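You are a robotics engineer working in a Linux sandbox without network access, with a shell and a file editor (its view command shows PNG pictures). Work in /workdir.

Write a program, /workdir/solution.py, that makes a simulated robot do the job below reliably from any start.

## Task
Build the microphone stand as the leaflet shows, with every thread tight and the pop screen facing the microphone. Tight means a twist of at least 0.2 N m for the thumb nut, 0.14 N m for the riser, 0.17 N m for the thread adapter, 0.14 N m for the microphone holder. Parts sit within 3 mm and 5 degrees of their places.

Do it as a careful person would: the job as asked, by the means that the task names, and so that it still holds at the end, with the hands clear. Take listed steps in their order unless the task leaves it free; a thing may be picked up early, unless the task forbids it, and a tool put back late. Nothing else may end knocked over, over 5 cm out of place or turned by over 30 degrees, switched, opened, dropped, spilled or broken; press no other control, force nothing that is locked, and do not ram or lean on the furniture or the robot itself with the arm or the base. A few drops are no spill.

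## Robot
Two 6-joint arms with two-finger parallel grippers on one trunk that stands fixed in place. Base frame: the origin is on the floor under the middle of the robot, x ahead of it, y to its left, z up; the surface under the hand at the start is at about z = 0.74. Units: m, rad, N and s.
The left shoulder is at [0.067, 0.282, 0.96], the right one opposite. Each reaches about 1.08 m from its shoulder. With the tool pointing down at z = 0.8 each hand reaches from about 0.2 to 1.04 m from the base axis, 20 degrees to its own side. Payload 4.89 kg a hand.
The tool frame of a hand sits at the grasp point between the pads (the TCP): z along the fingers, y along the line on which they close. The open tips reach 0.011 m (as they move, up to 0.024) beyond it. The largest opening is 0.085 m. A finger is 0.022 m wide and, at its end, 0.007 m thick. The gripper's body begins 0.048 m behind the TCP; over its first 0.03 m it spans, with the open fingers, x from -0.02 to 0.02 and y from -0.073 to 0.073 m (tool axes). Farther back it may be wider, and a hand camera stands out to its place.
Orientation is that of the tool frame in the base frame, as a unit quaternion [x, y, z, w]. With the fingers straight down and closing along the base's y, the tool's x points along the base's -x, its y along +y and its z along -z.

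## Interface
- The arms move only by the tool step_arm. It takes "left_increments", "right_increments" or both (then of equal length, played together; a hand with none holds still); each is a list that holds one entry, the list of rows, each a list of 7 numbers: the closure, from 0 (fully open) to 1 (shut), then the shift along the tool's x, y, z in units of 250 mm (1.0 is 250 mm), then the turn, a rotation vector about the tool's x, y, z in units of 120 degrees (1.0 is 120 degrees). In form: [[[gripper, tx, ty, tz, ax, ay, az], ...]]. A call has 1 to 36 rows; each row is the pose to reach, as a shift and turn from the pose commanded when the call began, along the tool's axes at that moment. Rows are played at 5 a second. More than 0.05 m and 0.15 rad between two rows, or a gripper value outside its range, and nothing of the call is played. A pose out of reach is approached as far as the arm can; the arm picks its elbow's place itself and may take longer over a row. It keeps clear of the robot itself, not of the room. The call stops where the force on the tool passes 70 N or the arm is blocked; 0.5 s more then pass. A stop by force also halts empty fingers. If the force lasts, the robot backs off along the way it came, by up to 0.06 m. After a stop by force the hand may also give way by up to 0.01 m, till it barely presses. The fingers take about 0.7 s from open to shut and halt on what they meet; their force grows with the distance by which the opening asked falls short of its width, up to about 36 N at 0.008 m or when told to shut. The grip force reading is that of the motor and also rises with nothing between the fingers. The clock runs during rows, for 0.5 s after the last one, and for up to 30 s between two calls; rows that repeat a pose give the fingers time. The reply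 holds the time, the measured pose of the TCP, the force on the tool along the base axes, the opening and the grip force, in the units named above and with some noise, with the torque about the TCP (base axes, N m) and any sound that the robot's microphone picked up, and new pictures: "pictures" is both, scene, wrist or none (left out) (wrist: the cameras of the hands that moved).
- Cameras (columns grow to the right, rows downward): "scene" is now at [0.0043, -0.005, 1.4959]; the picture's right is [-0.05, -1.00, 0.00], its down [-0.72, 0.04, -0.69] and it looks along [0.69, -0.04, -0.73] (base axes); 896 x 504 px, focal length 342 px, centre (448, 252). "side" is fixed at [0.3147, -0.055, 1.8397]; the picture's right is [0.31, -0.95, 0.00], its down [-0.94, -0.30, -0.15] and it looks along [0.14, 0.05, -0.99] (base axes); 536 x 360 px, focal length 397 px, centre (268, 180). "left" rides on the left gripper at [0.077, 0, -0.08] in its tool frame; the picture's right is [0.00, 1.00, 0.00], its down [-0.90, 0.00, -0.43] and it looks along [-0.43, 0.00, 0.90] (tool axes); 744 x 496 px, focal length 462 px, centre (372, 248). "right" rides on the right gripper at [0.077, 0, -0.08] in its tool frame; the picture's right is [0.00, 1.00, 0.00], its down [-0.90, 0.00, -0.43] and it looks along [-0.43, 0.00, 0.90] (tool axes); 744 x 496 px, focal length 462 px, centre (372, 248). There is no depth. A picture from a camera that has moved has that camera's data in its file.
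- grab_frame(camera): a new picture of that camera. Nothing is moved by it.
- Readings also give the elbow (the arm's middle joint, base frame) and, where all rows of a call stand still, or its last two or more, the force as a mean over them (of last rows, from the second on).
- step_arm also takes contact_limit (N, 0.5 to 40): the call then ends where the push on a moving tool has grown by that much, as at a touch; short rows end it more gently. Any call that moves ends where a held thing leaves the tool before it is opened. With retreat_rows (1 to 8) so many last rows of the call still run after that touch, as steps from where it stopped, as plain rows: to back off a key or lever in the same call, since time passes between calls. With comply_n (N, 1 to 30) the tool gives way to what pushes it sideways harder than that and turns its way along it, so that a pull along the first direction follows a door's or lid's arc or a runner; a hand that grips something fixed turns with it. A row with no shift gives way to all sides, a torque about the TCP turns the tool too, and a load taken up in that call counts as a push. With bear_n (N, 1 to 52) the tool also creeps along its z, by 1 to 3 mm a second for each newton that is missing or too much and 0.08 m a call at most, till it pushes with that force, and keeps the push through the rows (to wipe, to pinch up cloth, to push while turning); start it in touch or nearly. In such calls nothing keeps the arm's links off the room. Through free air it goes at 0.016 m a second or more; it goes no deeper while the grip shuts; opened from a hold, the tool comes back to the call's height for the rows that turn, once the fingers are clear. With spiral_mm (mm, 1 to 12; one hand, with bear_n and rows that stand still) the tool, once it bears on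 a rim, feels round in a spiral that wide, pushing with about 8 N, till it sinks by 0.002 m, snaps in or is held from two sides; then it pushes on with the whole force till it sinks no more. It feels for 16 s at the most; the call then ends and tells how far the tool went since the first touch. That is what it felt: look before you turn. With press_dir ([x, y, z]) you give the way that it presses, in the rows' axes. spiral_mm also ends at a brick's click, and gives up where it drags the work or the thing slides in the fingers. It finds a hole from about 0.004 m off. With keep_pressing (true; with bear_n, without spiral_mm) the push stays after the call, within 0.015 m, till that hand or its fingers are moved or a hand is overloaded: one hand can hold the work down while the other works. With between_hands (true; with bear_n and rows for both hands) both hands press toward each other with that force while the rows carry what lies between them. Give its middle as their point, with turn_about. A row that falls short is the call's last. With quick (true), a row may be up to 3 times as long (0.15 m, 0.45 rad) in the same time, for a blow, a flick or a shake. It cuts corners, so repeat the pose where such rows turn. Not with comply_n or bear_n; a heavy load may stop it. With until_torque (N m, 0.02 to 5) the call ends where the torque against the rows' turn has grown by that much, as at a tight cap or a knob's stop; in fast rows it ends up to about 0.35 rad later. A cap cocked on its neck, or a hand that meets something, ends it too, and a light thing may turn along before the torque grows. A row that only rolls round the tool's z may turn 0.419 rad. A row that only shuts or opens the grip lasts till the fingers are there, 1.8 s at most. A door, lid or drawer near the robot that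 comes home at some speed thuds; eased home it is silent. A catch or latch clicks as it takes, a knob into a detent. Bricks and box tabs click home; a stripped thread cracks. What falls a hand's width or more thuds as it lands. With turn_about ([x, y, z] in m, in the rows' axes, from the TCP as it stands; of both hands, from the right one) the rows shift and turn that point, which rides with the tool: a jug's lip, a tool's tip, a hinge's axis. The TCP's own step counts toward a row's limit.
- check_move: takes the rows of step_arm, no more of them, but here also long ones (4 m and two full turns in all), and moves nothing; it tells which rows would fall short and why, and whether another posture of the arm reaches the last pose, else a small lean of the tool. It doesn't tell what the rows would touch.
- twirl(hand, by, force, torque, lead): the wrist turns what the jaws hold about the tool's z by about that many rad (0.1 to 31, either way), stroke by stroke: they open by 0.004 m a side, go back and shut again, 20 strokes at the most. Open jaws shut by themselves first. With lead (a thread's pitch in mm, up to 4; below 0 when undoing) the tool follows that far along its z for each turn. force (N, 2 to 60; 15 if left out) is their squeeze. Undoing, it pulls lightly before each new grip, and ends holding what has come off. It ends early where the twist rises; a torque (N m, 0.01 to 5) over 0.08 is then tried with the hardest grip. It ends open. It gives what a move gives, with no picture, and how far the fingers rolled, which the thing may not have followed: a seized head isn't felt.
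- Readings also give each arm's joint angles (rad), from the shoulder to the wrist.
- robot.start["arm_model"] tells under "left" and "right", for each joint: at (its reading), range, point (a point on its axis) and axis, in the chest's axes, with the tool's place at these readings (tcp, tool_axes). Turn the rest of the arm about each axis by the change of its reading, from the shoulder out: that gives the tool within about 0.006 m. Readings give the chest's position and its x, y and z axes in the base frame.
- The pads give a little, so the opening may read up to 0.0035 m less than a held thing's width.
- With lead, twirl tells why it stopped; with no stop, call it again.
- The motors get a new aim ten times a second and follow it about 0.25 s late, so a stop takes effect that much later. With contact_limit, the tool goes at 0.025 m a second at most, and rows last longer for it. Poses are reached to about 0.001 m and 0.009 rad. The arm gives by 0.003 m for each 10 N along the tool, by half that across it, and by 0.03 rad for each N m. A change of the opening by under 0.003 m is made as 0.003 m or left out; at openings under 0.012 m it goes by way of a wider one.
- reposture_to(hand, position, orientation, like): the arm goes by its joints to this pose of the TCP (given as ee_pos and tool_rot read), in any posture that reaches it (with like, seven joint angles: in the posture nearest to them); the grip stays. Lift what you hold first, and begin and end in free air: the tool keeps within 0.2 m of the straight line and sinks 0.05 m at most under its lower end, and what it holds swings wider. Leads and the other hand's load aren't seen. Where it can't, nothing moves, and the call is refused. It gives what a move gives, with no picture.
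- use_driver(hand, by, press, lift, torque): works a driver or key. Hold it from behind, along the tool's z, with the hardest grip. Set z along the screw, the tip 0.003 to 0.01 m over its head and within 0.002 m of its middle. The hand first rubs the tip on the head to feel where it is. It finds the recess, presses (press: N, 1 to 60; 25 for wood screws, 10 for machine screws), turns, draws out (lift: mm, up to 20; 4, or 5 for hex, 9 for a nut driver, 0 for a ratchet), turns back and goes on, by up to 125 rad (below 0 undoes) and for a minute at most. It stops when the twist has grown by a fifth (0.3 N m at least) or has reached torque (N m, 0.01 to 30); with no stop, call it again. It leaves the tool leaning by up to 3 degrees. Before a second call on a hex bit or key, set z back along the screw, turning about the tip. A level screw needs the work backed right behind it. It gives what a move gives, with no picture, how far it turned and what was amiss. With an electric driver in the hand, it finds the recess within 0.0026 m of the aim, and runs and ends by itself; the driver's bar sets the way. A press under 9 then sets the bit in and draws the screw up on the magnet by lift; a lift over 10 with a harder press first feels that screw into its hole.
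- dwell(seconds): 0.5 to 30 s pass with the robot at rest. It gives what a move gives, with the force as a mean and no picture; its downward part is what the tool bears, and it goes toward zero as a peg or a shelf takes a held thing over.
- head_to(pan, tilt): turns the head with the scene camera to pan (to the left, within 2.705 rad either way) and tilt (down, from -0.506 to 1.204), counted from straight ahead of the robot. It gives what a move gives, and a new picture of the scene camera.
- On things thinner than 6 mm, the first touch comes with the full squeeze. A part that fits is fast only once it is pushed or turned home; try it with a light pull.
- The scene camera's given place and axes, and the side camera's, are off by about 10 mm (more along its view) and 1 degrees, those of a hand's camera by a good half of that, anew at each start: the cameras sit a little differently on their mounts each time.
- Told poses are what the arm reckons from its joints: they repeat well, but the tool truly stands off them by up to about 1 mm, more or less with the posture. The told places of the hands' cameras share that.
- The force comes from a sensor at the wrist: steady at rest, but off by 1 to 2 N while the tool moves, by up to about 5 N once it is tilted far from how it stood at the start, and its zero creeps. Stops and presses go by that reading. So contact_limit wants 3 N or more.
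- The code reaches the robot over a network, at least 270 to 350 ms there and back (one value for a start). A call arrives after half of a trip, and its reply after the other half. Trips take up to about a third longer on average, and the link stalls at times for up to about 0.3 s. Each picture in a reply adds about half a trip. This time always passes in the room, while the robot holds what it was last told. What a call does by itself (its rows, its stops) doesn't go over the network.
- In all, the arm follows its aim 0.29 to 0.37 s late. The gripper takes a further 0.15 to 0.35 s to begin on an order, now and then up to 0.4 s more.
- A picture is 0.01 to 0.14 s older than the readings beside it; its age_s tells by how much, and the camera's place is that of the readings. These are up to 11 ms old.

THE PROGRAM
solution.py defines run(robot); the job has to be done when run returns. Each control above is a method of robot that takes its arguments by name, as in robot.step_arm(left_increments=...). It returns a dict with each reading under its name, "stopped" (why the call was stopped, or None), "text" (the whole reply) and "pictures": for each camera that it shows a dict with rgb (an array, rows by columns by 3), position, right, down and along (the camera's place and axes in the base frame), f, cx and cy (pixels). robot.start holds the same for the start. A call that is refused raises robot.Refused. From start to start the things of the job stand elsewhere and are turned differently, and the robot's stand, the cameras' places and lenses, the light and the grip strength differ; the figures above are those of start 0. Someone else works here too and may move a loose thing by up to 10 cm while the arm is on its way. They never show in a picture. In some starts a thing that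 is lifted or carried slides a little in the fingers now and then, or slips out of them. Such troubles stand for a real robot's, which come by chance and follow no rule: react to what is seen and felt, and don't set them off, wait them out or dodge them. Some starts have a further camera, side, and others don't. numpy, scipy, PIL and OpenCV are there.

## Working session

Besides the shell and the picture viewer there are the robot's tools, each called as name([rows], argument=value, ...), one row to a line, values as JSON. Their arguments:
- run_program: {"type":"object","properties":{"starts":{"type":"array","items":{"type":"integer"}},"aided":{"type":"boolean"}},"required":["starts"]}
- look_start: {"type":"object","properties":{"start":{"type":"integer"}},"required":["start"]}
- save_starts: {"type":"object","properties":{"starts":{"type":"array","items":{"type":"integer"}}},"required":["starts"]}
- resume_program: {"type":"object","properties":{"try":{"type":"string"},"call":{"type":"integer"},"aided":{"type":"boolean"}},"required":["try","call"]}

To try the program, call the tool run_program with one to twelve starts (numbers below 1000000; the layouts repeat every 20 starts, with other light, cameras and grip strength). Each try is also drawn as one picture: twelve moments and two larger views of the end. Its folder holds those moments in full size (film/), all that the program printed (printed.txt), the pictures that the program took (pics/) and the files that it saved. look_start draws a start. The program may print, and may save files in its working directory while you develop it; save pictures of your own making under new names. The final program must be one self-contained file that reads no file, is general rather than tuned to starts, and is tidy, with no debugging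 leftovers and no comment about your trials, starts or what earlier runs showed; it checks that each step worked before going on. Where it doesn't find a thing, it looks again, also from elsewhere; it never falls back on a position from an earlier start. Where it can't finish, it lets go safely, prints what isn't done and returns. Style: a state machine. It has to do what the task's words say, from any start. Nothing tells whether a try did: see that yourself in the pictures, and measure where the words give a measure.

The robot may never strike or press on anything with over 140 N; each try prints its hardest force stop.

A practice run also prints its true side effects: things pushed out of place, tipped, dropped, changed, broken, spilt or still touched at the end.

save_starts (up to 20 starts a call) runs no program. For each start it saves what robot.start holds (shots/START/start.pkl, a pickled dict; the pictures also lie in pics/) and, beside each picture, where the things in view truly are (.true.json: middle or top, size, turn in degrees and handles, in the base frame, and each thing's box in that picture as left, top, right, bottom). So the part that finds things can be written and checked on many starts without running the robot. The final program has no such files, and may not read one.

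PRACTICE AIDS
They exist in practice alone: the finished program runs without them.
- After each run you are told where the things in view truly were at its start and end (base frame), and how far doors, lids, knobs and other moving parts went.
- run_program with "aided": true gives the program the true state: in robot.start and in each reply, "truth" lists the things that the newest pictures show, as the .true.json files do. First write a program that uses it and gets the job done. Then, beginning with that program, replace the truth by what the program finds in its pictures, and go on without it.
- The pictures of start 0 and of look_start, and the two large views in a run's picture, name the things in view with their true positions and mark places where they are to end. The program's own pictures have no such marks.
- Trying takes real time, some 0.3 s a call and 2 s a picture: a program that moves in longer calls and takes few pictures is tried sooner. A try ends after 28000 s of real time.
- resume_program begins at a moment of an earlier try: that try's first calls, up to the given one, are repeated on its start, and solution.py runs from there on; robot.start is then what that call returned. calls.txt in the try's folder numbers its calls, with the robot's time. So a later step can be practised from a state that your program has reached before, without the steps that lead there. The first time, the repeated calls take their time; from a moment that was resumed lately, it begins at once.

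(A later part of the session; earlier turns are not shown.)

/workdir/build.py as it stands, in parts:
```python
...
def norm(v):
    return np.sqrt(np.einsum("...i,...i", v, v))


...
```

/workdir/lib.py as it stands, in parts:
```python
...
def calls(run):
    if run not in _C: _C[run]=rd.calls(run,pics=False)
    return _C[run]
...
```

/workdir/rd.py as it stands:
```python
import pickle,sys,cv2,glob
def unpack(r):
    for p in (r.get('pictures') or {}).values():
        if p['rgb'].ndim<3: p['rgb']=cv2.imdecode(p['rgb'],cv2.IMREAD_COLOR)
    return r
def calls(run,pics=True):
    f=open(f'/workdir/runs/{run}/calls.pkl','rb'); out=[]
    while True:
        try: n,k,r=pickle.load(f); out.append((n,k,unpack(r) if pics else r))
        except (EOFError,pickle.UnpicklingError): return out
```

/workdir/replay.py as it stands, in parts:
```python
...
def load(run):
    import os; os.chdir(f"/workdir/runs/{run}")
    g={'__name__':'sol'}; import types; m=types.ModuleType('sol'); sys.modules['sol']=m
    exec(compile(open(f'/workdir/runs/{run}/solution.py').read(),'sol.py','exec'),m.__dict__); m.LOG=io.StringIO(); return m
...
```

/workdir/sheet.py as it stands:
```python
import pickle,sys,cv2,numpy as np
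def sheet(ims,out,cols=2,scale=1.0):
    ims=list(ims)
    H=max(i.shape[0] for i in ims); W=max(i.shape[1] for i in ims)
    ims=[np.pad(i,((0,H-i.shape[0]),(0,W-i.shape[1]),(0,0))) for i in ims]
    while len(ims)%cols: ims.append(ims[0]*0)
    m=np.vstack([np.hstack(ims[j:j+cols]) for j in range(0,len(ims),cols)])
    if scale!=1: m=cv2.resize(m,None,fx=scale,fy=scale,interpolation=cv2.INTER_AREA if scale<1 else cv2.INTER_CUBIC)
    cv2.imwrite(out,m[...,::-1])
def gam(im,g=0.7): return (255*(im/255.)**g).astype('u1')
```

```bash
cd /workdir && cat src/f_plans.py
```

```text
# ------------------------------------------------------------------------------------------------
# The scene, and the planning of grips and ways in it
# ------------------------------------------------------------------------------------------------

MOST_LEAN = 62 * DEG
SEATED = 2.5 * MM


@dataclass
class Scene:
    """What is known to be on the bench."""

    bench: Bench
    base: Thing
    fixtures: dict
    loose: list = field(default_factory=list)
    done: int = 0  # how many of the steps are done
    failed: list = field(default_factory=list)  # poses of the hand at which a grip has failed
    column: Pose = field(default_factory=Pose)  # how the plate, with all that it carries, sits off the base's middle

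    def seated(self, step):
        frame = self.base.pose if step.seat[:2].any() else self.base.pose @ self.column
        return Thing(step.kind, frame @ Pose(step.seat * MM))

    def in_block(self, quarters):
        """The pose of the pop screen in the block on its tray."""
        return self.fixtures["collar tray"].pose @ Pose(BLOCK * MM, turn(UP * quarters * np.pi / 2))

    @property
    def stand(self):
        return [self.base] + [self.seated(step) for step in STEPS[:self.done]]

    @property
    def things(self):
        return self.stand + list(self.fixtures.values()) + self.loose

    @property
    def needed(self):
        return Counter(step.kind for step in STEPS[self.done:])

    @property
    def missing(self):
        return self.needed - Counter(thing.kind for thing in self.loose)

    def floor(self, points):
        """The height of the bench, a tray or the base under each point."""
        height = BASE_HEIGHT * (norm(points[..., :2] - self.base.pose.p[:2]) < 76 * MM)
        for tray in (self.fixtures[kind] for kind in TRAYS):
            local = np.abs(tray.pose.to_local(points)[..., :2])
            height = np.maximum(height, TRAY_HEIGHT * (local < tray.shape.solids[0].loops[0].max(0)).all(-1))
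        return self.bench.height + height

    def sight_base(self, views, others=(), search=False):
        """Fits the base to the views, near its last place or after a search; returns whether they show it."""
        start = Pose([*self.base.pose.p[:2], self.bench.height], self.base.pose.R)
        base = find_base(views, start.p, (0.15, 0.15), STEPS[:self.done]) if search else Thing("base", start)
        if base is None:
            return False
        for shift, yaw in [(0.01, 0.1)] * (2 * search) + [(0.002, 0.01)]:
            hiding = [Thing(step.kind, base.pose @ Pose(step.seat * MM)) for step in STEPS[:self.done]] + list(others)
            fit_pose(views, base, hiding, (10, 6, 4, 3, 2, 2), (shift, shift, 0.0007, *LEVEL, yaw))
        base.match = agreement(views, base, hiding)[0]
        if base.match < 0.45:
            return False
        self.base = base
        for plate in (thing for thing in hiding if thing.kind == "plate" and thing not in others):
            fit_pose(views, plate, hiding, (4, 3, 2, 2), (0.0004, 0.0004, 1e-4, *LEVEL, 0.01))
            self.column = Pose(base.pose.to_local(plate.pose.p) * [1, 1, 0])
        return True

    def sight_block(self, view, load):
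        """Corrects the place of the pop screen's tray by a close view of its block."""
        tray = self.fixtures["collar tray"]
        block = fit_pose([view], Thing("block", tray.pose), [load], slack=(0.001, 0.001, 1e-4, *LEVEL, 0.003))
        tray.pose = block.pose

    def sight_loose(self, view, thing):
        """Fits a loose part to a close view; returns whether that shows it."""
        others = self.things
        height, tilt = (1e-4, LEVEL[0]) if thing.standing else (0.001, 0.06)
        fit_pose([view], thing, others, (10, 7, 5, 3, 2, 2), (0.003, 0.003, height, tilt, tilt, 0.05))
        return agreement([view], thing, others)[0] > 0.45 * thing.match and tone_share(view, thing, others) > 0.3

    def sight_seated(self, views, step):
        """A step's part on or above its seat as the views show it, or None where they don't show it."""
        fits, others, seat = [], self.things, self.seated(step).pose
        for rise in np.arange(0, step.entry + 3, 3) * MM:
            thing = Thing(step.kind, seat.shifted(UP * rise))
            if step.kind == "pop screen":
                thing = fit_socketed(views, thing.pose, others)
            else:
                fit_pose(views, thing, others, (5, 3, 2, 2), (0.0003, 0.0003, 0.002, 0.003, 0.003, 0.01))
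            match, offset = agreement(views, thing, others)[0], thing.pose.p - seat.p
            if match > 0.3 and tone_share(views[-1], thing, others) > 0.4 and norm(offset[:2]) < 4 * MM:
                fits.append((match + 0.12 * (abs(offset[2]) < SEATED), thing))
        return max(fits, key=lambda fit: fit[0])[1] if fits else None

    def take_in(self, views, centre):
        """Brings the scene up to date with views of the region around the centre."""
        if agreement(views, self.base, self.things)[1] > 250 and not self.sight_base(views, self.loose):
            self.sight_base(views, search=True)
        for kind in TRAYS:
            tray = self.fixtures[kind]
            if norm(tray.pose.p - centre) < 0.12:
                self.fixtures[kind] = find_tray(views, kind, tray.pose.p, (0.12, 0.12)) or tray
        unseen, found, things = [], [], self.things
        for thing in self.loose:
            match, expected = agreement(views, thing, things)
            if expected < 25 or np.abs(thing.middle - centre)[:2].max() > SURVEY_RANGE - 0.02:
                unseen.append(thing)
            elif match > 0.75 * thing.match:
                found.append(thing)
        self.loose = found + unseen
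        if self.missing["pop screen"]:
            fits = [fit_socketed(views, self.in_block(quarters), self.things) for quarters in (0, 1)]
            pop = max(fits, key=lambda thing: thing.match)
            if pop.match < 0.45:
                pop = find_pop_screen(views, self.bench, self.things, centre)
            if pop:
                found.append(pop)
                self.loose.append(pop)
        found += find_parts(views, [kind for kind in self.needed if kind != "pop screen"], self.bench, self.things, centre)
        ranked = sorted(found + unseen, key=lambda thing: 0.1 * (thing in unseen) - thing.match)
        self.loose = [thing for kind, count in self.needed.items()
                      for thing in [each for each in ranked if each.kind == kind][:count]]


def fit_socketed(views, pose, others):
    """The pop screen in a socket at about this pose, leaning as far as the socket's play allows."""
    fits = []
    for x, y in product((0, -1.5, 1.5), repeat=2):
        thing = Thing("pop screen", pose @ Pose(R=turn(np.array([x, y, 0]) * DEG)))
        fit_pose(views, thing, others, (8, 5, 3, 2, 2), (0.001, 0.001, 0.001, 0.01, 0.01, 0.05))
        match, expected = agreement(views, thing, others)
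        thing.match = match * (expected > 60)
        fits.append(thing)
    return max(fits, key=lambda thing: thing.match)


def sight_load(view, load):
    """The part in the hand, in the tool frame, as the view shows it: it may have slid or tipped between the pads."""
    def fitted(offset, across, along, tip=0.05):
        thing = Thing(load.kind, view.tool @ load.pose.shifted(np.array(offset) * MM))
        slack = across * MM, MM, along * MM, 0.2 * tip, tip, 0.03
        fit_pose([view], thing, (), (8, 5, 3, 3, 2, 2), slack, view.tool.R)
        return Thing(load.kind, view.tool.inverse() @ thing.pose, agreement([view], thing)[0])

    def shift(fit):
        """How far the point between the pads has moved, in millimetres."""
        return fit.pose.to_world(load.pose.to_local(pinch)) / MM - pinch / MM

    def belief(fit):
        """One view hardly tells a slide along the fingers from one across them; the former is likelier."""
        x, _, z = np.abs(shift(fit))
        return fit.match - 0.15 * np.clip(x - 0.5, 0, 0.5) - 0.02 * (z > 0.6)

    pinch, fits = UP * 0.015, []
    for offsets, across, along in (([(0, 0, 0)], 2, 0.3), (product([0], [0], (-2.5, 1.5, 4, 7)), 0.2, 3),
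                                   (product((-3, 0, 3), [0], (0, 3, 7)), 2, 2)):
        fits += [(fitted(offset, across, along), across, along) for offset in offsets]
        best, across, along = max(fits, key=lambda fit: belief(fit[0]))
        if best.match > 0.5 and (load.kind == "pop screen" or abs(shift(best)[0]) < 0.65):
            break
    if angle_between(best.pose.z, load.pose.z) * load.shape.reach < 1.5 * MM:
        best = fitted((best.middle - load.middle) / MM, across, along, LEVEL[0])
    return best if best.match > 0.3 else load


class Space:
    """The room that the scene, the wall beside the bench and the other arm leave to an arm."""

    PLENTY = 12 * MM
    MARGINS = np.array([1.5] * 4 + [2.5] * 4 + [4, 4, 6, 6]) * MM  # for each of the hand's boxes
    LINK_MARGIN = 12 * MM

    def __init__(self, scene, arm, without=()):
        self.scene, self.linkage = scene, arm.linkage
        points = np.concatenate([thing.skin for thing in scene.things if thing not in without])
        flush = [scene.floor(points + way * 4 * MM) > points[:, 2] - MM for way in (EX, -EX, EY, -EY)]
        self.things = points[~np.all(flush, 0)]
        self.points = np.concatenate([self.things, arm.keep_out])
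        high = self.points[self.points[:, 2] > scene.bench.height + 0.04]
        self.high = high[np.unique(np.round(high / (10 * MM)), axis=0, return_index=True)[1]]
        self.movable = [thing for thing in scene.loose if thing not in without and thing.kind != "pop screen"]
        self.wall = scene.bench.high[1] + 12 * MM

    @cached_property
    def plan_view(self):
        return KDTree(self.things[:, :2])

    def clearance(self, points):
        """How far each of the points is from the nearest thing, as seen from above."""
        return self.plan_view.query(points[:, :2])[0]

    def room(self, tool, gap, load=None):
        """By how much the arm clears everything beyond its margins, at most PLENTY; negative where it doesn't."""
        links = self.linkage.links(tool)
        if links is None:
            return -np.inf
        boxes, margins = gripper_boxes(gap), self.MARGINS
        if load is not None:
            boxes, margins = np.concatenate([boxes, [[load.skin.min(0), load.skin.max(0)]]]), np.r_[margins, 0]
        corners = tool.to_world(box_corners(boxes))
        above = (corners[..., 2] - self.scene.floor(corners)).min(1)
        ends = np.array([[min(a[2], b[2]) - radius, max(a[1], b[1]) + radius] for a, b, radius in links])
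        if ((above < margins - MM).any() or ends[:, 0].min() < self.scene.bench.height + 0.035
                or max(corners[..., 1].max(), ends[:, 1].max()) > self.wall):
            return -np.inf
        local = tool.to_local(self.points)
        near = ((local > boxes.min((0, 1)) - 2 * self.PLENTY) & (local < boxes.max((0, 1)) + 2 * self.PLENTY)).all(1)
        hand = (box_distances(boxes, local[near]) - margins).min()
        high = self.high[self.high[:, 2] > ends[:, 0].min() - self.LINK_MARGIN - self.PLENTY]
        arm = min(segment_distance(a, b, high) - radius for a, b, radius in links) - self.LINK_MARGIN
        return min(hand, arm, self.PLENTY)

    def least_room(self, poses, gap, load=None, too_little=-MM):
        least = self.PLENTY
        for pose in poses:
            least = min(least, self.room(pose, gap, load))
            if least < too_little:
                break
        return least

    def raised(self, tool, height):
        """The pose straight above this one, as near to that height as the arm reaches."""
        for z in np.arange(height, tool.p[2], -0.01):
            if self.linkage.links(Pose([*tool.p[:2], z], tool.R)):
                return Pose([*tool.p[:2], z], tool.R)
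        return tool

    def shaft(self, tool, gap):
        """The room for going straight up from a pose that the wrist must be able to roll to."""
        if abs(self.linkage.roll(tool)) > ROLL_LIMIT:
            return -np.inf
        poses = chain((tool.shifted(UP * rise) for rise in (0, 0.008, 0.02, 0.045)),
                      (self.raised(tool, tool.p[2] + rise) for rise in (0.075, 0.11, 0.16)))
        return self.least_room(poses, gap)

    def way(self, waypoints):
        """Poses at short steps along the straight ways between the waypoints."""
        for start, goal in zip(waypoints, waypoints[1:]):
            shift, rotation = self.linkage.distance(start, goal)
            yield from self.linkage.between(start, goal, np.linspace(0, 1, 3 + int(shift / 0.02 + rotation / 0.15)))

    def route(self, start, goal, gap, load=None):
        """Waypoints up, across and down, as low as is safe even if a loose part nearby has been moved."""
        line = np.linspace(start.p, goal.p, 12)[:, :2]
        tops = [thing.skin[:, 2].max() for thing in self.movable if norm(line - thing.middle[:2]).min() < 0.2]
        body = np.concatenate([box_corners(gripper_boxes(gap)).reshape(-1, 3)] + ([load.skin] if load else []))
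        hang = max(-(body @ pose.R[2]).min() for pose in (start, goal))
        lowest = max(tops + [self.scene.bench.height + 0.04]) + 0.015 + hang
        heights = np.arange(lowest, max(lowest, 1.2) + 0.05, 0.025)
        detours = [np.zeros(3)] + [way * length for length in (0.1, 0.2) for way in (-EX, EX, EY, -EY)]
        best, best_room = None, -MM
        for height, detour in sorted(product(heights, detours), key=lambda each: each[0] + norm(each[1])):
            waypoints = [self.raised(pose, height) for pose in (start, goal)]
            if detour.any():
                half = self.linkage.between(*waypoints, [0.5])[0]
                position = np.r_[half.p[:2], max(height, half.p[2])] + detour
                waypoints.insert(1, self.linkage.tool(position, half.z, self.linkage.roll(half)))
            room = self.least_room(self.way(waypoints), gap, load, best_room + MM)
            if room > best_room + MM:
                best, best_room = waypoints + [goal], room
            if best_room > self.PLENTY - 2 * MM:
                break
        if best is None:
            raise Trouble("there is no clear way for the arm")
        return best


@dataclass
class Grip:
    """A way to take a part, and where to set it down if it isn't mounted from this grip."""

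    thing: Thing
    part: Part
    hold: Pose  # the part in the tool frame
    opening: float
    cost: float = 0.0
    place: Pose = None

    @property
    def tool(self):
        return self.thing.pose @ self.hold.inverse()

    @property
    def standoff(self):
        """How far back along the fingers their tips are well clear of the part."""
        return tip_reach(self.opening) - self.hold.to_world(self.thing.shape.skin)[:, 2].min() + 0.02


def crowding(room):
    """The cost of working with this little room."""
    return np.inf if room < -0.7 * MM else 1.5 * (1 - min(room, 5 * MM) / (5 * MM)) ** 2


def hold_of(part, azimuth, lean, height, depth):
    """A part in the tool frame, the finger tips reaching depth beyond the point of its axis at this height."""
    axes = turn(UP * azimuth) @ TOOL_DOWN @ turn(EY * lean)
    return Pose(UP * height * MM + axes[:, 2] * (depth * MM - tip_reach(part.width * MM)), axes).inverse()


def holds_from_above(kind):
    """Holds along a part's axis, or leaning a little, each with its cost."""
    part = PARTS[kind]
    azimuths = (0, np.pi) if kind == "pop screen" else np.arange(0, 360, 10) * DEG
    return [(hold_of(part, azimuth, lean, tip + 6.5 * abs(lean), 0), 0.4 * rank + 5 * abs(lean))
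            for rank, tip in enumerate(part.tips) for azimuth in azimuths for lean in np.arange(-14, 15, 7) * DEG]


def leaning_holds(thing, part):
    """Holds across a part's axis at all leans, with the fingers closing about level; long contact costs least."""
    low, high = part.band
    line = np.outer(np.arange(low, high, 0.5) * MM, UP)
    level_in_part = heading(np.cross(thing.pose.R[2], UP)) - np.pi / 2
    azimuths = np.arange(0, 360, 20) if thing.pose.tilt < 20 * DEG else np.add.outer((0, 180), (0, -12, 12)).ravel()
    found = []
    for lean, height, depth in product(np.r_[-170:181:10], np.linspace(low - 3, high + 3, 6), (12, 9, 6.5, 4)):
        x, _, z = (hold_of(part, 0, lean * DEG, height, depth).to_world(line) / MM).T
        back = tip_reach(part.width * MM) / MM - z
        contact = 0.5 * ((np.abs(x) < 10) & (back > 0.8) & (back < 36) & (back > np.abs(x) - 7.5)).sum()
        if contact >= min(4.5, 0.8 * (high - low)):
            cost = 1.2 - 0.08 * min(contact, 15)
            found += [(hold_of(part, level_in_part + azimuth * DEG, lean * DEG, height, depth), cost)
                      for azimuth in azimuths]
    return found


def lean_of(pose):
    return angle_between(pose.z, -UP)


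def pick_room(space, grip):
    tool, width = grip.tool, grip.part.width * MM
    if box_distances(gripper_boxes(grip.opening), grip.hold.to_world(grip.thing.shape.skin)).min() < MM:
        return -np.inf
    room = space.shaft(tool, width)
    if room > -MM:
        approach = [tool.shifted(-tool.z * back) for back in np.linspace(0, grip.standoff, 5)]
        room = min(room, space.least_room(approach, grip.opening), space.shaft(approach[-1], grip.opening))
    return room


def cheapest_grip(space, thing, part, holds, finish):
    """The best of these holds, each with its cost, that is clear at the part and for which finish finds a way."""
    plays = ((9, 0), (6, 0.5)) if thing.standing else ((14, 0), (9, 0.4))
    grips = []
    for hold, cost in holds:
        tool = thing.pose @ hold.inverse()
        if lean_of(tool) < MOST_LEAN:
            cost += 0.5 * lean_of(tool) ** 2 + 0.03 * abs(space.linkage.roll(tool)) + 2 * abs(tool.R[2, 1])
            cost += sum(np.trace(np.abs(tool.R.T @ failed.R)) > 2.7 and norm(tool.p - failed.p) < 0.02
                        for failed in space.scene.failed)
            grips += [Grip(thing, part, hold, (part.width + play) * MM, cost + extra) for play, extra in plays]
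    best, least, dead_ends = None, np.inf, Counter()
    for grip in sorted(grips, key=lambda each: each.cost):
        if grip.cost > least - 0.15:
            break
        lean = round(np.arctan2(grip.hold.z[0], grip.hold.z[2]), 2)
        grip.cost += crowding(pick_room(space, grip)) if dead_ends[lean] < 3 else np.inf
        if grip.cost < least:
            extra, grip.place = finish(grip)
            dead_ends[lean] += extra == np.inf
            grip.cost += extra
            if grip.cost < least:
                best, least = grip, grip.cost
    return best


def plan_mount(space, step, hold, roll=0.0):
    """The cost and the pose at which a part so held is best put on its seat."""
    part, seat = PARTS[step.kind], space.scene.seated(step).pose
    gap, outward = (part.width + 9) * MM, unit(seat.p - space.scene.base.pose.p) * [1, 1, 0]
    goals = [seat @ Pose(R=turn(UP * 2 * np.pi * k / part.symmetry)) for k in range(part.symmetry)]
    tools = [goal @ hold.inverse() for goal in goals]
    if part.torque and space.least_room(tools, gap) < -0.7 * MM:
        return np.inf, None
    rolls = np.array([space.linkage.roll(tool) for tool in tools])
    costs = 0.05 * np.abs(rolls - roll) + [0.3 * (norm(outward) - tool.R[:, 0] @ outward) for tool in tools]
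    costs[(rolls > ROLL_LIMIT - FIRST_TURN) & bool(part.torque)] = np.inf
    best = np.inf, None
    for k in np.argsort(costs):
        if costs[k] < best[0]:
            best = min(best, (costs[k] + 0.3 * crowding(space.shaft(tools[k], gap)), goals[k]), key=lambda each: each[0])
    return best


def free_spots(space, thing):
    """Level places, well away from everything, where a part may be set down; the nearest come first."""
    scene = space.scene
    spots = grid(thing.middle, 0.45, 0.45, 0.02).reshape(-1, 3)
    spots = spots[scene.bench.holds(spots, 0.06) & (norm((spots - scene.base.pose.p)[:, :2]) > 0.15)]
    spots[:, 2] = scene.floor(spots)
    clearance = space.clearance(spots) - min(thing.shape.reach, 0.045)
    found = []
    for k in np.argsort(norm(spots - thing.middle) - 2 * np.minimum(clearance, 0.06)):
        if len(found) < 10 and clearance[k] > 0.025 and all(norm(spots[k] - spot) > 0.05 for spot in found):
            if space.shaft(Pose(spots[k] + UP * 0.03, TOOL_DOWN), 0.04) > 5 * MM:
                found.append(spots[k])
    return found


def resting_ways(grip):
    """The ways, best first, in which a part so held can meet a level floor, and what each costs."""
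    kind, part, closing = grip.thing.kind, grip.part, grip.hold.R[1]
    quarters = [(0, 0)] + [(2, 0)] * part.reversible + [(1, 4), (-1, 4)] * (kind != "plate")
    boxes = [box_corners(gripper_boxes((part.width + play) * MM)) for play in (0, 14)]
    for quarter, cost in quarters:
        rotation = turn(closing * quarter * np.pi / 2)
        waist = rotation[:, 2] * np.mean(part.band) * MM
        resting = Pose([*-waist[:2], -(SHAPES[kind].skin @ rotation[2]).min()], rotation)
        tool = resting @ grip.hold.inverse()
        fall = max((Space.MARGINS - MM - tool.to_world(boxes)[..., 2].min((0, 2))).max(), 0)
        if lean_of(tool) < MOST_LEAN and (fall == 0 or (fall < 2.5 * MM and lean_of(tool) < 15 * DEG and part.reversible)):
            yield resting.shifted(UP * fall), cost + 0.5 * lean_of(tool) ** 2 + 2 * (fall > 0)


def room_to_stand_up(space, spot, axis):
    """Whether the hand, its camera uppermost, can come at a part lying along this axis from over its top end."""
    across = unit(np.cross(UP, axis))
    for lean, back in product((45 * DEG, 58 * DEG), (0.015, 0.09)):
        pointing = -UP * np.cos(lean) - axis * np.sin(lean)
        tool = Pose(spot + UP * 0.02 - pointing * back, np.c_[np.cross(across, pointing), across, pointing])
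        if abs(space.linkage.roll(tool)) > 2.2 or space.shaft(tool, 0.04) < 8 * MM:
            return False
    return True


def plan_place(space, grip, spots):
    """The cost and the pose at which a part so held is best set down: upright, or else on its side."""
    scene, skin, gap = space.scene, grip.thing.shape.skin, (grip.part.width + 14) * MM
    for resting, cost in resting_ways(grip):
        upright = abs(resting.z[2]) > 0.5
        in_block = upright and grip.thing.kind == "pop screen"
        for spot in [None] if in_block else spots:
            if in_block:
                goals = [scene.in_block(quarters) for quarters in range(4)]
            else:
                goals = [Pose(spot, turn(UP * yaw)) @ resting for yaw in np.arange(0, 360, 15) * DEG]
                goals = [goal for goal in goals if scene.bench.holds(goal.to_world(skin), 0.03).all()
                         and space.clearance(goal.to_world(skin[::7])).min() > 8 * MM]
            for goal in sorted(goals, key=lambda goal: abs(space.linkage.roll(goal @ grip.hold.inverse()))):
                tool = goal @ grip.hold.inverse()
                if (all(space.shaft(tool.shifted(-tool.z * back), gap) > 4 * MM for back in (0, grip.standoff))
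                        and (upright or room_to_stand_up(space, spot, goal.z))):
                    return cost, goal
    return np.inf, None


def plan_direct(space, thing, step):
    """A grip from which the part can be mounted at once, or None."""
    part = PARTS[thing.kind]
    if not thing.standing and (part.torque or thing.pose.tilt > (50 if thing.kind == "pop screen" else 15) * DEG):
        return None
    return cheapest_grip(space, thing, part, holds_from_above(thing.kind),
                         lambda grip: (plan_mount(space, step, grip.hold)[0], None))


def plan_shift(space, thing):
    """A grip with which the part can be set down at a free place, or None."""
    def finish(grip):
        cost, place = plan_place(space, grip, spots)
        return cost - next(resting_ways(grip))[1], place

    spots = free_spots(space, thing)
    if thing.kind == "pop screen":
        part, holds = POP_BY_SLEEVE, leaning_holds(thing, POP_BY_SLEEVE)
    else:
        part = PARTS[thing.kind]
        holds = holds_from_above(thing.kind) + (leaning_holds(thing, part) if thing.shape.round else [])
    holds = [(hold, cost + way[1]) for hold, cost in holds if lean_of(thing.pose @ hold.inverse()) < MOST_LEAN
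             for way in islice(resting_ways(Grip(thing, part, hold, 0.0)), 1)]
    return cheapest_grip(space, thing, part, holds, finish)


def plan_step(scene, arms, step):
    """The arm and the grip with which to go on: on a part for this step, or else on what is in its way."""
    def best_of(things, planner):
        for rank in (0, 1):
            plans = []
            for thing in things:
                arm = sorted(arms, key=lambda arm: -arm.linkage.side * thing.middle[1])[rank]
                plans.append((arm, planner(Space(scene, arm, [thing]), thing)))
            if any(grip for _, grip in plans):
                return min((plan for plan in plans if plan[1]), key=lambda plan: plan[1].cost)
        return None

    parts = [thing for thing in scene.loose if thing.kind == step.kind]
    parts = [thing for thing in parts if norm((thing.pose.p - scene.seated(step).pose.p)[:2]) < 5 * MM] or parts
    plan = best_of(parts, lambda space, thing: plan_direct(space, thing, step)) or best_of(parts, plan_shift)
    if plan is None:
        targets = np.array([thing.middle for thing in parts] + [scene.base.pose.p])
        others = [thing for thing in scene.loose if thing not in parts and thing.kind != "pop screen"]
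        distances = [norm((targets - thing.middle)[:, :2]).min() - thing.shape.reach for thing in others]
        for k in np.argsort(distances):
            if plan is None and distances[k] < 0.1:
                plan = best_of([others[k]], plan_shift)
    return plan
```

```bash
cd /workdir && cat dev_log.py exp_a.py exp_1.py mk.sh dev_rec.py
```

```text
LOG=None; ROBOT=None
def say(*a): print(*[round(float(x),2) if isinstance(x,(float,np.floating)) else x for x in a],file=LOG,flush=True)
np.set_printoptions(precision=1,suppress=True,linewidth=170,legacy='1.25')
def extra(r): return ' | '.join(l for l in r['text'].split('\n') if not l.startswith(('t:','left_','right_','chest','head','left joints','right joints','hardest','stops so')))
NAMES={'bush':'rubber bush','washer':'load washer','nut':'thumb nut','collar':'blue collar','microphone':'grey microphone','windscreen':'blue windscreen','pop screen':'pop screen'}
def true_in_hand(view,load):
    ts=ROBOT.last.get('truth') or []
    if isinstance(ts,dict): ts=ts.get('things',[])
    ts=[t for t in ts if t.get('name')==NAMES.get(load.kind) and 'centre' in t]
    ds=[view.tool.to_local(np.array(t['centre']))-load.middle for t in ts]
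    ds=[d for d in ds if norm(d)<.02]
    return f'TRUE {min(ds,key=norm)*1e3}' if ds else ''
def true_of(name,near):
    ts=[t for t in ROBOT.last.get('truth') or [] if t.get('name')==name]
    return ts and f"TRUE {(np.array(ts[0]['centre'])-near)*1e3} tilt {ts[0]['tilt']}"
def _wrap(owner,name,after,before=None):
    old=getattr(owner,name) if owner else globals()[name]
    def new(*a,**k):
        b=before(*a,**k) if before else None
        r=old(*a,**k); after(r,b,*a,**k); return r
    setattr(owner,name,new) if owner else globals().__setitem__(name,new)
def _d(t): return f'{t.kind[:3]}:{"S"*bool(t.standing)}{t.pose.tilt/DEG:.0f}@{t.middle[0]:.3f},{t.middle[1]:.3f}/{t.match*100:.0f}'
def _state(name):
    old=getattr(Job,name)
    def new(self):
        if name!='choose': say(f'#{ROBOT.n} t{ROBOT.t:.0f} {name.upper()} {self.arm.name[0]}',(f'{self.scene.done}:{self.step.kind}' if self.scene and self.scene.done<len(STEPS) else ''),f'try {self.tries}' if self.tries>1 else '')
        if name=='pick':
            g=self.grip; say('   plan',_d(g.thing),f'cost {g.cost:.1f} lean {lean_of(g.tool)/DEG:.0f} roll {self.arm.linkage.roll(g.tool):.1f} open {g.opening*1e3:.0f} tip {g.hold.to_local(UP*tip_reach(g.part.width*MM))[2]*1e3:.1f}', f'-> {g.place.p[0]:.2f},{g.place.p[1]:.2f} tilt {g.place.tilt/DEG:.0f}' if g.place else '')
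        try: return old(self)
        except Trouble as e: say(f'!! #{ROBOT.n} TROUBLE in {name}:',e); raise
    setattr(Job,name,new)
for _s in State:
    if _s is not State.END: _state(_s.name.lower())
def _a(r,b,self,views,others=(),search=False):
    t=self.base if r else Thing('base',b)
    say('   base',r,'search'*search,(self.base.pose.p-b.p)*1e3,wrap(heading(self.base.pose.R[:,0])-heading(b.R[:,0]))/DEG,'m',self.base.match if r else agreement(views,t,self.stand[1:]+list(others))[0])
_wrap(Scene,'sight_base',_a,lambda self,*a,**k:self.base.pose)
def _a(r,b,self,view,t):
    say('   loose',r,(t.middle-b.to_world(t.shape.middle))*1e3,angle_between(t.pose.z,b.z)/DEG,'m',agreement([view],t,self.things)[0],'of',t.match,'tone',tone_share(view,t,self.things))
_wrap(Scene,'sight_loose',_a,lambda self,view,t:t.pose)
def _a(r,b,self,views,step):
    s=self.seated(step).pose; t=r or Thing(step.kind,s)
    if step.kind=='pop screen': say('   lean',turn_vector(s.R.T@t.pose.R)/DEG,true_of('pop screen',self.seated(step).middle))
    say('   seated',r and (r.pose.p-s.p)*1e3,'m',agreement(views,t,self.things)[0],'tone',tone_share(views[-1],t,self.things),'col',self.column.p[:2]*1e3)
_wrap(Scene,'sight_seated',_a)
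_wrap(Scene,'take_in',lambda r,b,self,views,c:say('   survey',f'{c[0]:.2f},{c[1]:.2f}',len(views),'new',' '.join(_d(t) for t in self.loose if t not in b),'| gone',' '.join(_d(t) for t in b if t not in self.loose),'| missing',dict(self.missing)),lambda self,*a:list(self.loose))
_wrap(None,'sight_load',lambda r,b,view,load:say('   load',(r.pose.p-load.pose.p)*1e3,'tilt',turn_vector(r.pose.R@load.pose.R.T)/DEG,'m',r.match,'SAME'*(r is load),'at',r.pose.p*1e3,true_in_hand(view,r)))
_wrap(None,'calibrate',lambda r,b,views,near:say('   calibrate',r and (r.pose.p*1e3,round(heading(r.pose.R[:,0])/DEG,1),round(r.match,2)),views[0].camera.offset.p*1e3))
_wrap(Arm,'feel',lambda r,b,self,*w,**k:say('   feel',r,(self.pose.p-w[-1].p)*1e3,np.array(self.reading('force')),f'gap {self.gap*1e3:.0f}') if r or self.load else None)
_wrap(Arm,'grip',lambda r,b,self,o:say('   grip',o*1e3,self.gap*1e3,self.reading('grip_force'),(self.pose.p-self.aim.p)*1e3,np.array(self.reading('force'))) if self.gap>o+.002 or self.load else None)
_wrap(Arm,'screw',lambda r,b,self,*a:say('   screw',(self.pose.p-b.p)*1e3,np.array(self.reading('force')),self.reading('moment'),extra(self.reply)),lambda self,*a:self.pose)
_wrap(Arm,'is_held_down',lambda r,b,self:say('   held',r,(ROBOT.prev[self.name+'_ee_pos'][2]-b)*1e3,ROBOT.prev.get(self.name+'_mean force')),lambda self:self.reading('ee_pos')[2])
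_wrap(Arm,'twirl',lambda r,b,self:say('   twirl',r,(self.pose.p-b.p)*1e3,f'gap {self.gap*1e3:.0f}',extra(self.reply)),lambda self,*a:self.pose)
_wrap(Arm,'seek',lambda r,b,self,rad:say('   seek',rad*1e3,(self.pose.p-b.p)*1e3,np.array(self.reading('force')),extra(self.reply)),lambda self,*a:self.pose)
_wrap(Scene,'sight_block',lambda r,b,self,*a:say('   block',(self.in_block(0).p-b.p)*1e3),lambda self,*a:self.in_block(0))
def _c(self,*a,**k): ROBOT.prev=self.reply
def _a(r,b,self,*a,**k):
    e=extra(self.reply)
    if e and a[0]=='step_arm' and 'as much as was asked' not in e: say('   note',f'#{ROBOT.n}',e[:300])
_wrap(Arm,'call',_a,_c)
def run(robot):
    global LOG,ROBOT,JOB
    if LOG is None: LOG=open('log.txt','w'); robot=Rec(robot)
    ROBOT=robot; JOB=Job(robot)
    try: JOB.run()
    except Exception: say(_tb.format_exc()); raise
    say('END',f't{ROBOT.t:.0f}',JOB.scene and JOB.scene.done)

import os as _os
START=int(_os.getcwd().split('start')[-1])
def only(*kinds):
    STEPS[:]=[s for k in kinds for s in [x for x in STEPS if x.kind==k][:1]]
def pop_trials(times):
    only('pop screen'); count=[0]
    old_ver=Job.verify
    def verify(self):
        r=old_ver(self); sc=self.scene
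        if sc.done and count[0]<times:
            count[0]+=1; sc.done=0; self.steadied=0; arm=self.arm
            s=sc.seated(STEPS[0]).pose; self.go(arm.linkage.tool(np.r_[s.p[:2],1.07],-UP,arm.linkage.roll(arm.aim)*0.4))
            t=fit_socketed([arm.view()],s,sc.things); say('   LEAN',turn_vector(s.R.T@t.pose.R)/DEG,t.match,true_of('pop screen',sc.seated(STEPS[0]).middle)); sc.loose.append(t)
        return r
    Job.verify=verify
def drops(kinds,tilt=0,times=1):
    """opens the fingers in the lift, and puts a part down again instead of mounting it"""
    rng=np.random.default_rng(START); dropped=Counter(); todo=list(kinds)
    def promote():
        k=next(i for i,s in enumerate(STEPS) if s.kind==todo[0]); STEPS.insert(0,STEPS.pop(k))
    promote()
    untouched=[]; start=[None]; old_pick=Job.pick
    def pick(self): start[0]=self.grip.tool.p; return old_pick(self)
    Job.pick=pick
    def fenced(old): return lambda space,thing,*a: None if thing.kind==todo[0] and any(norm(thing.middle-p)<.004 for p in untouched) else old(space,thing,*a)
    globals().update(plan_direct=fenced(plan_direct),plan_shift=fenced(plan_shift))
    old_mount=Job.mount; old_down=Job.set_down
    def mount(self):
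        arm=self.arm; k=arm.load.kind
        if dropped[k]<times:
            dropped[k]+=1; sc=self.scene; untouched[:]=[t.middle for t in sc.loose if t.kind==k]
            way=unit((sc.base.pose.p-arm.aim.p)*[1,1,0]); far=rng.uniform(0,.08); tip=rng.uniform(-1,1)*tilt*DEG
            goal=Pose(arm.aim.p+way*far+UP*rng.uniform(0,.04),arm.aim.R@turn(EY*tip)); sp=Space(sc,arm)
            while sp.room(goal,.06,arm.load)<.008 or sp.room(goal.shifted(way*.03),.06,arm.load)<.008: goal=goal.shifted(UP*.01)
            self.go(goal,picture=False); say('   DROP',k,(goal.p-start[0])*1e3,tip/DEG)
            load,arm.load=arm.load,None; o=arm.opening; arm.opening=arm.part.width*MM+14*MM; arm.travel(arm.aim.shifted(way*.03+UP*.01),pace=.012); arm.grip(o); arm.load=load
            raise Trouble('dropped')
        say('   RECOVERED',k,'tries',self.tries)
        self.carries=1; old_down(self); del todo[0]; self.tries=self.searched=0; self.scene.failed.clear()
        if not todo: return State.FINISH
        promote()
        return State.CHOOSE
    Job.mount=mount
    old_fin=Job.finish
    def finish(self):
        if len(todo)>1 and self.scene and not self.arm.load:
            say('!! GAVE UP',todo[0]); del todo[0]; promote(); self.tries=self.searched=0; self.scene.failed.clear(); return State.CHOOSE
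        return old_fin(self)
    Job.finish=finish
PLAN={1:'washer plate microphone nut',2:'washer holder collar bush',3:'nut windscreen riser washer',4:'plate microphone adapter washer',
 6:'collar holder washer nut',8:'microphone plate bush windscreen',10:'nut adapter collar washer',12:'windscreen holder nut microphone',
 13:'washer nut plate adapter',14:'bush washer microphone holder',15:'nut collar windscreen plate'}
if START in (17,): pop_trials(8)
else: drops(PLAN[START].split(),0 if START in (1,2,3,4,6) else 45)
#!/bin/bash
cd /workdir; cat src/*.py dev_rec.py "$@" > solution.py; python3 -m py_compile solution.py; date


import pickle as _pk, time as _time, traceback as _tb
def _pack(r):
    r=dict(r)
    if r.get('pictures'): r['pictures']={h:{**p,'rgb':cv2.imencode('.png',p['rgb'],[cv2.IMWRITE_PNG_COMPRESSION,1])[1]} for h,p in r['pictures'].items()}
    return r
class Rec:
    """records every call and reply"""
    def __init__(s,robot):
        s._r=robot; s.start=robot.start; s.Refused=robot.Refused; s.n=0; s.f=open('calls.pkl','wb'); _pk.dump(('start',{},_pack(robot.start)),s.f); s.tf=open('times.txt','w'); s.t=robot.start['t']; s.w=_time.time()
    def __getattr__(s,name):
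        if name.startswith('__'): raise AttributeError(name)
        def f(**k):
            t0=_time.time()
            try: r=getattr(s._r,name)(**k)
            except s.Refused as e: _pk.dump((name,k,{'refused':str(e)}),s.f); s.f.flush(); raise
            t1=_time.time(); s.n+=1; s.last=r; _pk.dump((name,k,_pack(r)),s.f); s.f.flush()
            print(s.n,name,'sim %.1f'%(r['t']-s.t),'real %.1f'%(t1-t0),'think %.1f'%(t0-s.w),'pics',len(r.get('pictures') or {}),_time.strftime('%H:%M:%S'),file=s.tf,flush=True); s.t=r['t']; s.w=t1
            return r
        return f
```

```bash
cd /workdir && grep -n -B8 -A3 "didn't close" runs/014_start6/log.txt | cut -c1-200 | head -120
```

```text
106-   feel False [-0.2  0.6 -0.2] [-0.1 -0.5 -0.7] gap 21
107-   feel True [-0.3  0.6  2.5] [-0.3 -1.1 -0.2] gap 21
108-#163 t638 SEARCH l 0:washer try 3
109-   base True  [-0.  -0.4 -0.3] 0.03 m 0.88
110-   survey 0.80,0.15 3 new was:S0@0.707,0.198/78 | gone was:57@0.710,0.200/61 | missing {}
111-#168 t656 PICK l 0:washer try 4
112-   plan was:S0@0.707,0.198/78 cost 0.9 lean 0 roll 0.0 open 33 tip 0.8 
113-   loose True [-0.7  0.5 -0. ] 0.0 m 0.6 of 0.78 tone 0.92
114:!! #175 TROUBLE in pick: the fingers didn't close on the washer
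115-#175 t679 RECOVER l 0:washer try 5
116-#176 t682 SEARCH l 0:washer try 5
117-   base True  [ 0.1  0.1 -0. ] -0.06 m 0.87
118-   survey 0.71,0.20 3 new  | gone  | missing {}
119-#181 t702 PICK l 0:washer try 6
120-   plan was:S0@0.706,0.198/78 cost 2.0 lean 0 roll 0.0 open 33 tip 0.8 
121-   loose True [-0.2 -0.3 -0. ] 0.0 m 0.58 of 0.78 tone 0.94
122:!! #188 TROUBLE in pick: the fingers didn't close on the washer
123-#188 t723 RECOVER l 0:washer try 7
124-#189 t726 SEARCH l 0:washer try 7
125-   base True  [ 0.1 -0.  -0.1] 0.03 m 0.86
126-   survey 0.71,0.20 3 new was:S0@0.708,0.200/77 | gone was:S0@0.706,0.198/78 | missing {}
127-#194 t745 PICK l 0:washer try 8
128-   plan was:S0@0.708,0.200/77 cost 3.2 lean 14 roll 0.5 open 33 tip 2.4 
129-   loose True [-0.4  0.4 -0. ] 0.0 m 0.62 of 0.77 tone 0.9
130:!! #201 TROUBLE in pick: the fingers didn't close on the washer
131-#201 t768 RECOVER l 0:washer try 9
132-#202 t771 SEARCH l 0:washer try 9
133-   base True  [-0.1  0.2  0.3] -0.02 m 0.88
134-   survey 0.72,0.19 3 new  | gone  | missing {}
135-#208 t792 PICK l 0:washer try 10
136-   plan was:S0@0.707,0.200/77 cost 3.1 lean 14 roll -1.6 open 33 tip 2.4 
137-   loose True [ 0.  -0.5 -0. ] 0.0 m 0.4 of 0.77 tone 0.81
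138:!! #215 TROUBLE in pick: the fingers didn't close on the washer
139-#215 t815 RECOVER l 0:washer try 11
140-#216 t819 SEARCH l 0:washer try 11
141-   base True  [0.1 0.2 0.2] -0.06 m 0.87
142-   survey 0.71,0.21 3 new  | gone  | missing {}
143-#221 t835 PICK l 0:washer try 12
144-   plan was:S0@0.707,0.200/77 cost 3.8 lean 0 roll 0.0 open 33 tip 0.8 
145-   loose True [-0.6  0.4 -0. ] 0.0 m 0.6 of 0.77 tone 0.92
146:!! #228 TROUBLE in pick: the fingers didn't close on the washer
147-#228 t856 RECOVER l 0:washer try 13
148-#229 t860 SEARCH l 0:washer try 13
149-   base True  [-0.1 -0.3 -0.1] 0.09 m 0.87
150-   survey 0.71,0.20 3 new was:S0@0.708,0.202/78 | gone was:S0@0.707,0.200/77 | missing {}
151-#234 t879 PICK l 0:washer try 14
152-   plan was:S0@0.708,0.202/78 cost 3.6 lean 14 roll -1.6 open 33 tip 2.4 
153-   loose True [-0.1 -0.1 -0. ] 0.0 m 0.41 of 0.78 tone 0.81
154:!! #241 TROUBLE in pick: the fingers didn't close on the washer
155-!! GAVE UP washer
156-#241 t904 PICK l 0:nut 
157-   plan nut:S0@0.693,0.357/77 cost 0.1 lean 0 roll -0.1 open 36 tip 4.0 
```

```bash
cd /workdir && cat lib.py | head -80; cat > an20.py <<'EOF'
import sys,pickle,numpy as np
np.set_printoptions(precision=1,suppress=True,linewidth=200)
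run,a,b=sys.argv[1],int(sys.argv[2]),int(sys.argv[3])
f=open(f'runs/{run}/calls.pkl','rb'); n=-1
while True:
    try: name,k,r=pickle.load(f)
    except EOFError: break
    if 'refused' in r: continue
    n+=1
    if n>b: break
    if n<a: continue
    h='left' if 'left_increments' in k or k.get('hand')=='left' else 'right'
    rows=k.get(h+'_increments',[[[0]]])[0]
    tr=[t for t in (r.get('truth') or []) if isinstance(t,dict) and 'centre' in t and np.linalg.norm(np.array(t['centre'])-r[h+'_ee_pos'])<.06]
    print(n,name,h[0],len(rows),'cl %.1f'%((1-rows[-1][0])*85.2),'pos',np.array(r[h+'_ee_pos'])*1e3,'gap %.1f'%(r[h+'_finger_gap']*1e3),'gf',r[h+'_grip_force'],'F',np.array(r[h+'_force']),r['stopped'],[(t['name'],np.array(t['centre'])*1e3,t.get('tilt')) for t in tr])
EOF
python3 an20.py 014_start6 168 190
```

```text
import glob,pickle,sys,json,time
from sheet import sheet,gam
exec(compile(''.join(open(f).read() for f in sorted(glob.glob('/workdir/src/*.py'))),'build.py','exec'))
open('/workdir/build.py','w').write(''.join(open(f).read() for f in sorted(glob.glob('/workdir/src/*.py'))))
np.set_printoptions(precision=2,suppress=True,linewidth=170)
def overlay(view,things,around=None,half=80,zoom=4,others=None,col=(0,255,0)):
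    c=view.project(things[0].middle if around is None else around)
    M=np.array([[zoom,0,(half-c[0])*zoom],[0,zoom,(half-c[1])*zoom]],float)
    im=cv2.warpAffine(gam(view.rgb),M,(int(2*half*zoom),int(2*half*zoom)),flags=cv2.INTER_CUBIC)
    for t in things:
        l=outline(view,t,things if others is None else others)
        for p in (l.pixels-c+half)*zoom: cv2.circle(im,(int(round(p[0])),int(round(p[1]))),1,col,-1)
    return np.ascontiguousarray(im[::-1,::-1])
import rd
_C={}
def calls(run):
    if run not in _C: _C[run]=rd.calls(run,pics=False)
    return _C[run]
def mkT(d): return Thing(d['kind'],Pose(*d['pose']),d['match'],d['standing'])
def moments(run,what=None):
    for e in pickle.load(open(f'/workdir/runs/{run}/moments.pkl','rb')):
        if what is None or e['what']==what: yield e
def scene_of(e):
    s=e['scene']; return Scene(Bench(*s['bench']),mkT(s['base']),{k:mkT(t) for k,t in s['fixtures'].items()},[mkT(t) for t in s['loose']],s['done'])
def views_of(run,e):
    out=[]
    for v in e['views']:
        c=Camera(); c.offset=Pose(*v['offset']); c.zoom=v['zoom']; c.wood=v['wood']; c.calibrated=True
        out.append(View(rd.unpack(calls(run)[v['n']][2])['pictures'][v['hand']],c,v['gap']))
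    return out
168 step_arm l 19 cl 85.2 pos [ 774.2  236.  1040.2] gap 85.1 gf 0.1 F [-0.5 -0.9 -0.7] None []
169 step_arm l 14 cl 85.2 pos [707.3 198.4 810.5] gap 85.1 gf 0.0 F [-0.3 -0.5  0.1] None [('load washer', array([707., 198., 751.]), 0)]
170 step_arm l 3 cl 33.0 pos [707.2 198.3 810.4] gap 32.8 gf 0.1 F [-0.4 -0.4  0.3] None [('load washer', array([707., 198., 751.]), 0)]
171 step_arm l 4 cl 33.0 pos [707.4 198.4 797.3] gap 32.8 gf 0.0 F [-0.4 -0.7 -0.4] None [('rubber bush', array([676., 180., 755.]), 0), ('load washer', array([707., 198., 751.]), 0)]
172 step_arm l 11 cl 33.0 pos [706.1 198.3 774.3] gap 32.8 gf 0.0 F [-0.3 -0.7 -0.4] None [('rubber bush', array([676., 180., 755.]), 0), ('load washer', array([707., 198., 751.]), 0)]
173 step_arm l 3 cl 16.0 pos [706.4 198.1 776.8] gap 15.7 gf 0.1 F [-0.9 -0.5  4.3] None [('rubber bush', array([676., 180., 755.]), 0), ('load washer', array([707., 198., 751.]), 0)]
174 step_arm l 3 cl 33.0 pos [706.3 198.1 776.9] gap 32.8 gf 0.0 F [ 0.  -0.6 -0.7] None [('rubber bush', array([676., 180., 755.]), 0), ('load washer', array([707., 198., 751.]), 0)]
175 step_arm l 10 cl 33.0 pos [706.1 198.  796.2] gap 32.8 gf 0.0 F [-0.6 -0.5 -1.2] None [('rubber bush', array([676., 180., 755.]), 0), ('load washer', array([707., 198., 751.]), 0)]
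176 step_arm l 12 cl 33.0 pos [705.7 198.4 826.3] gap 32.8 gf 0.0 F [-0.6 -0.5 -1.1] None []
177 step_arm l 27 cl 33.0 pos [ 763.   129.7 1040.4] gap 32.8 gf 0.1 F [-0.2 -0.5 -1.2] None []
178 step_arm l 3 cl 85.2 pos [ 763.   129.7 1040.4] gap 85.1 gf 0.0 F [-0.3 -0.7 -1.3] None []
179 step_arm l 2 cl 85.2 pos [ 763.   129.7 1040.4] gap 85.1 gf 0.2 F [-0.4 -0.7 -1.3] None []
180 step_arm l 15 cl 85.2 pos [ 662.8  119.1 1040.7] gap 85.1 gf 0.0 F [-0.1 -0.6 -0.8] None []
181 step_arm l 19 cl 85.2 pos [ 627.7  240.6 1040. ] gap 85.1 gf 0.0 F [-0.6 -0.9 -1.1] None []
182 step_arm l 10 cl 85.2 pos [705.3 198.7 810.3] gap 85.1 gf 0.0 F [-0.2 -0.8 -0.6] None [('load washer', array([707., 198., 751.]), 0)]
183 step_arm l 3 cl 33.0 pos [705.3 198.8 810.4] gap 33.1 gf 0.1 F [-0.1 -0.9 -0.8] None [('load washer', array([707., 198., 751.]), 0)]
184 step_arm l 4 cl 33.0 pos [705.6 198.9 796.9] gap 33.1 gf 0.0 F [-0.7 -0.5 -0.4] None [('rubber bush', array([676., 180., 755.]), 0), ('load washer', array([707., 198., 751.]), 0)]
185 step_arm l 11 cl 33.0 pos [706.1 198.6 773.9] gap 33.1 gf 0.0 F [-0.1 -0.5 -0.8] None [('rubber bush', array([676., 180., 755.]), 0), ('load washer', array([707., 198., 751.]), 0)]
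186 step_arm l 3 cl 16.0 pos [706.4 198.  776.7] gap 16.7 gf 0.1 F [ 0.1 -1.5  5.3] None [('rubber bush', array([676., 180., 755.]), 0), ('load washer', array([708., 201., 751.]), 0)]
187 step_arm l 3 cl 33.0 pos [706.2 197.9 776.8] gap 32.4 gf 0.2 F [-1.  -0.3 -1.1] None [('rubber bush', array([676., 180., 755.]), 0), ('load washer', array([708., 201., 751.]), 0)]
188 step_arm l 10 cl 33.0 pos [706.1 198.3 796.7] gap 32.4 gf 0.0 F [-0.4 -0.5 -1.1] None [('rubber bush', array([676., 180., 755.]), 0), ('load washer', array([708., 201., 751.]), 0)]
189 step_arm l 12 cl 33.0 pos [705.7 198.3 826.9] gap 32.4 gf 0.1 F [-0.3 -0.6 -1.9] None []
190 step_arm l 21 cl 33.0 pos [ 714.1  109.3 1040.1] gap 32.4 gf 0.0 F [-0.6 -0.6 -1. ] None []
```

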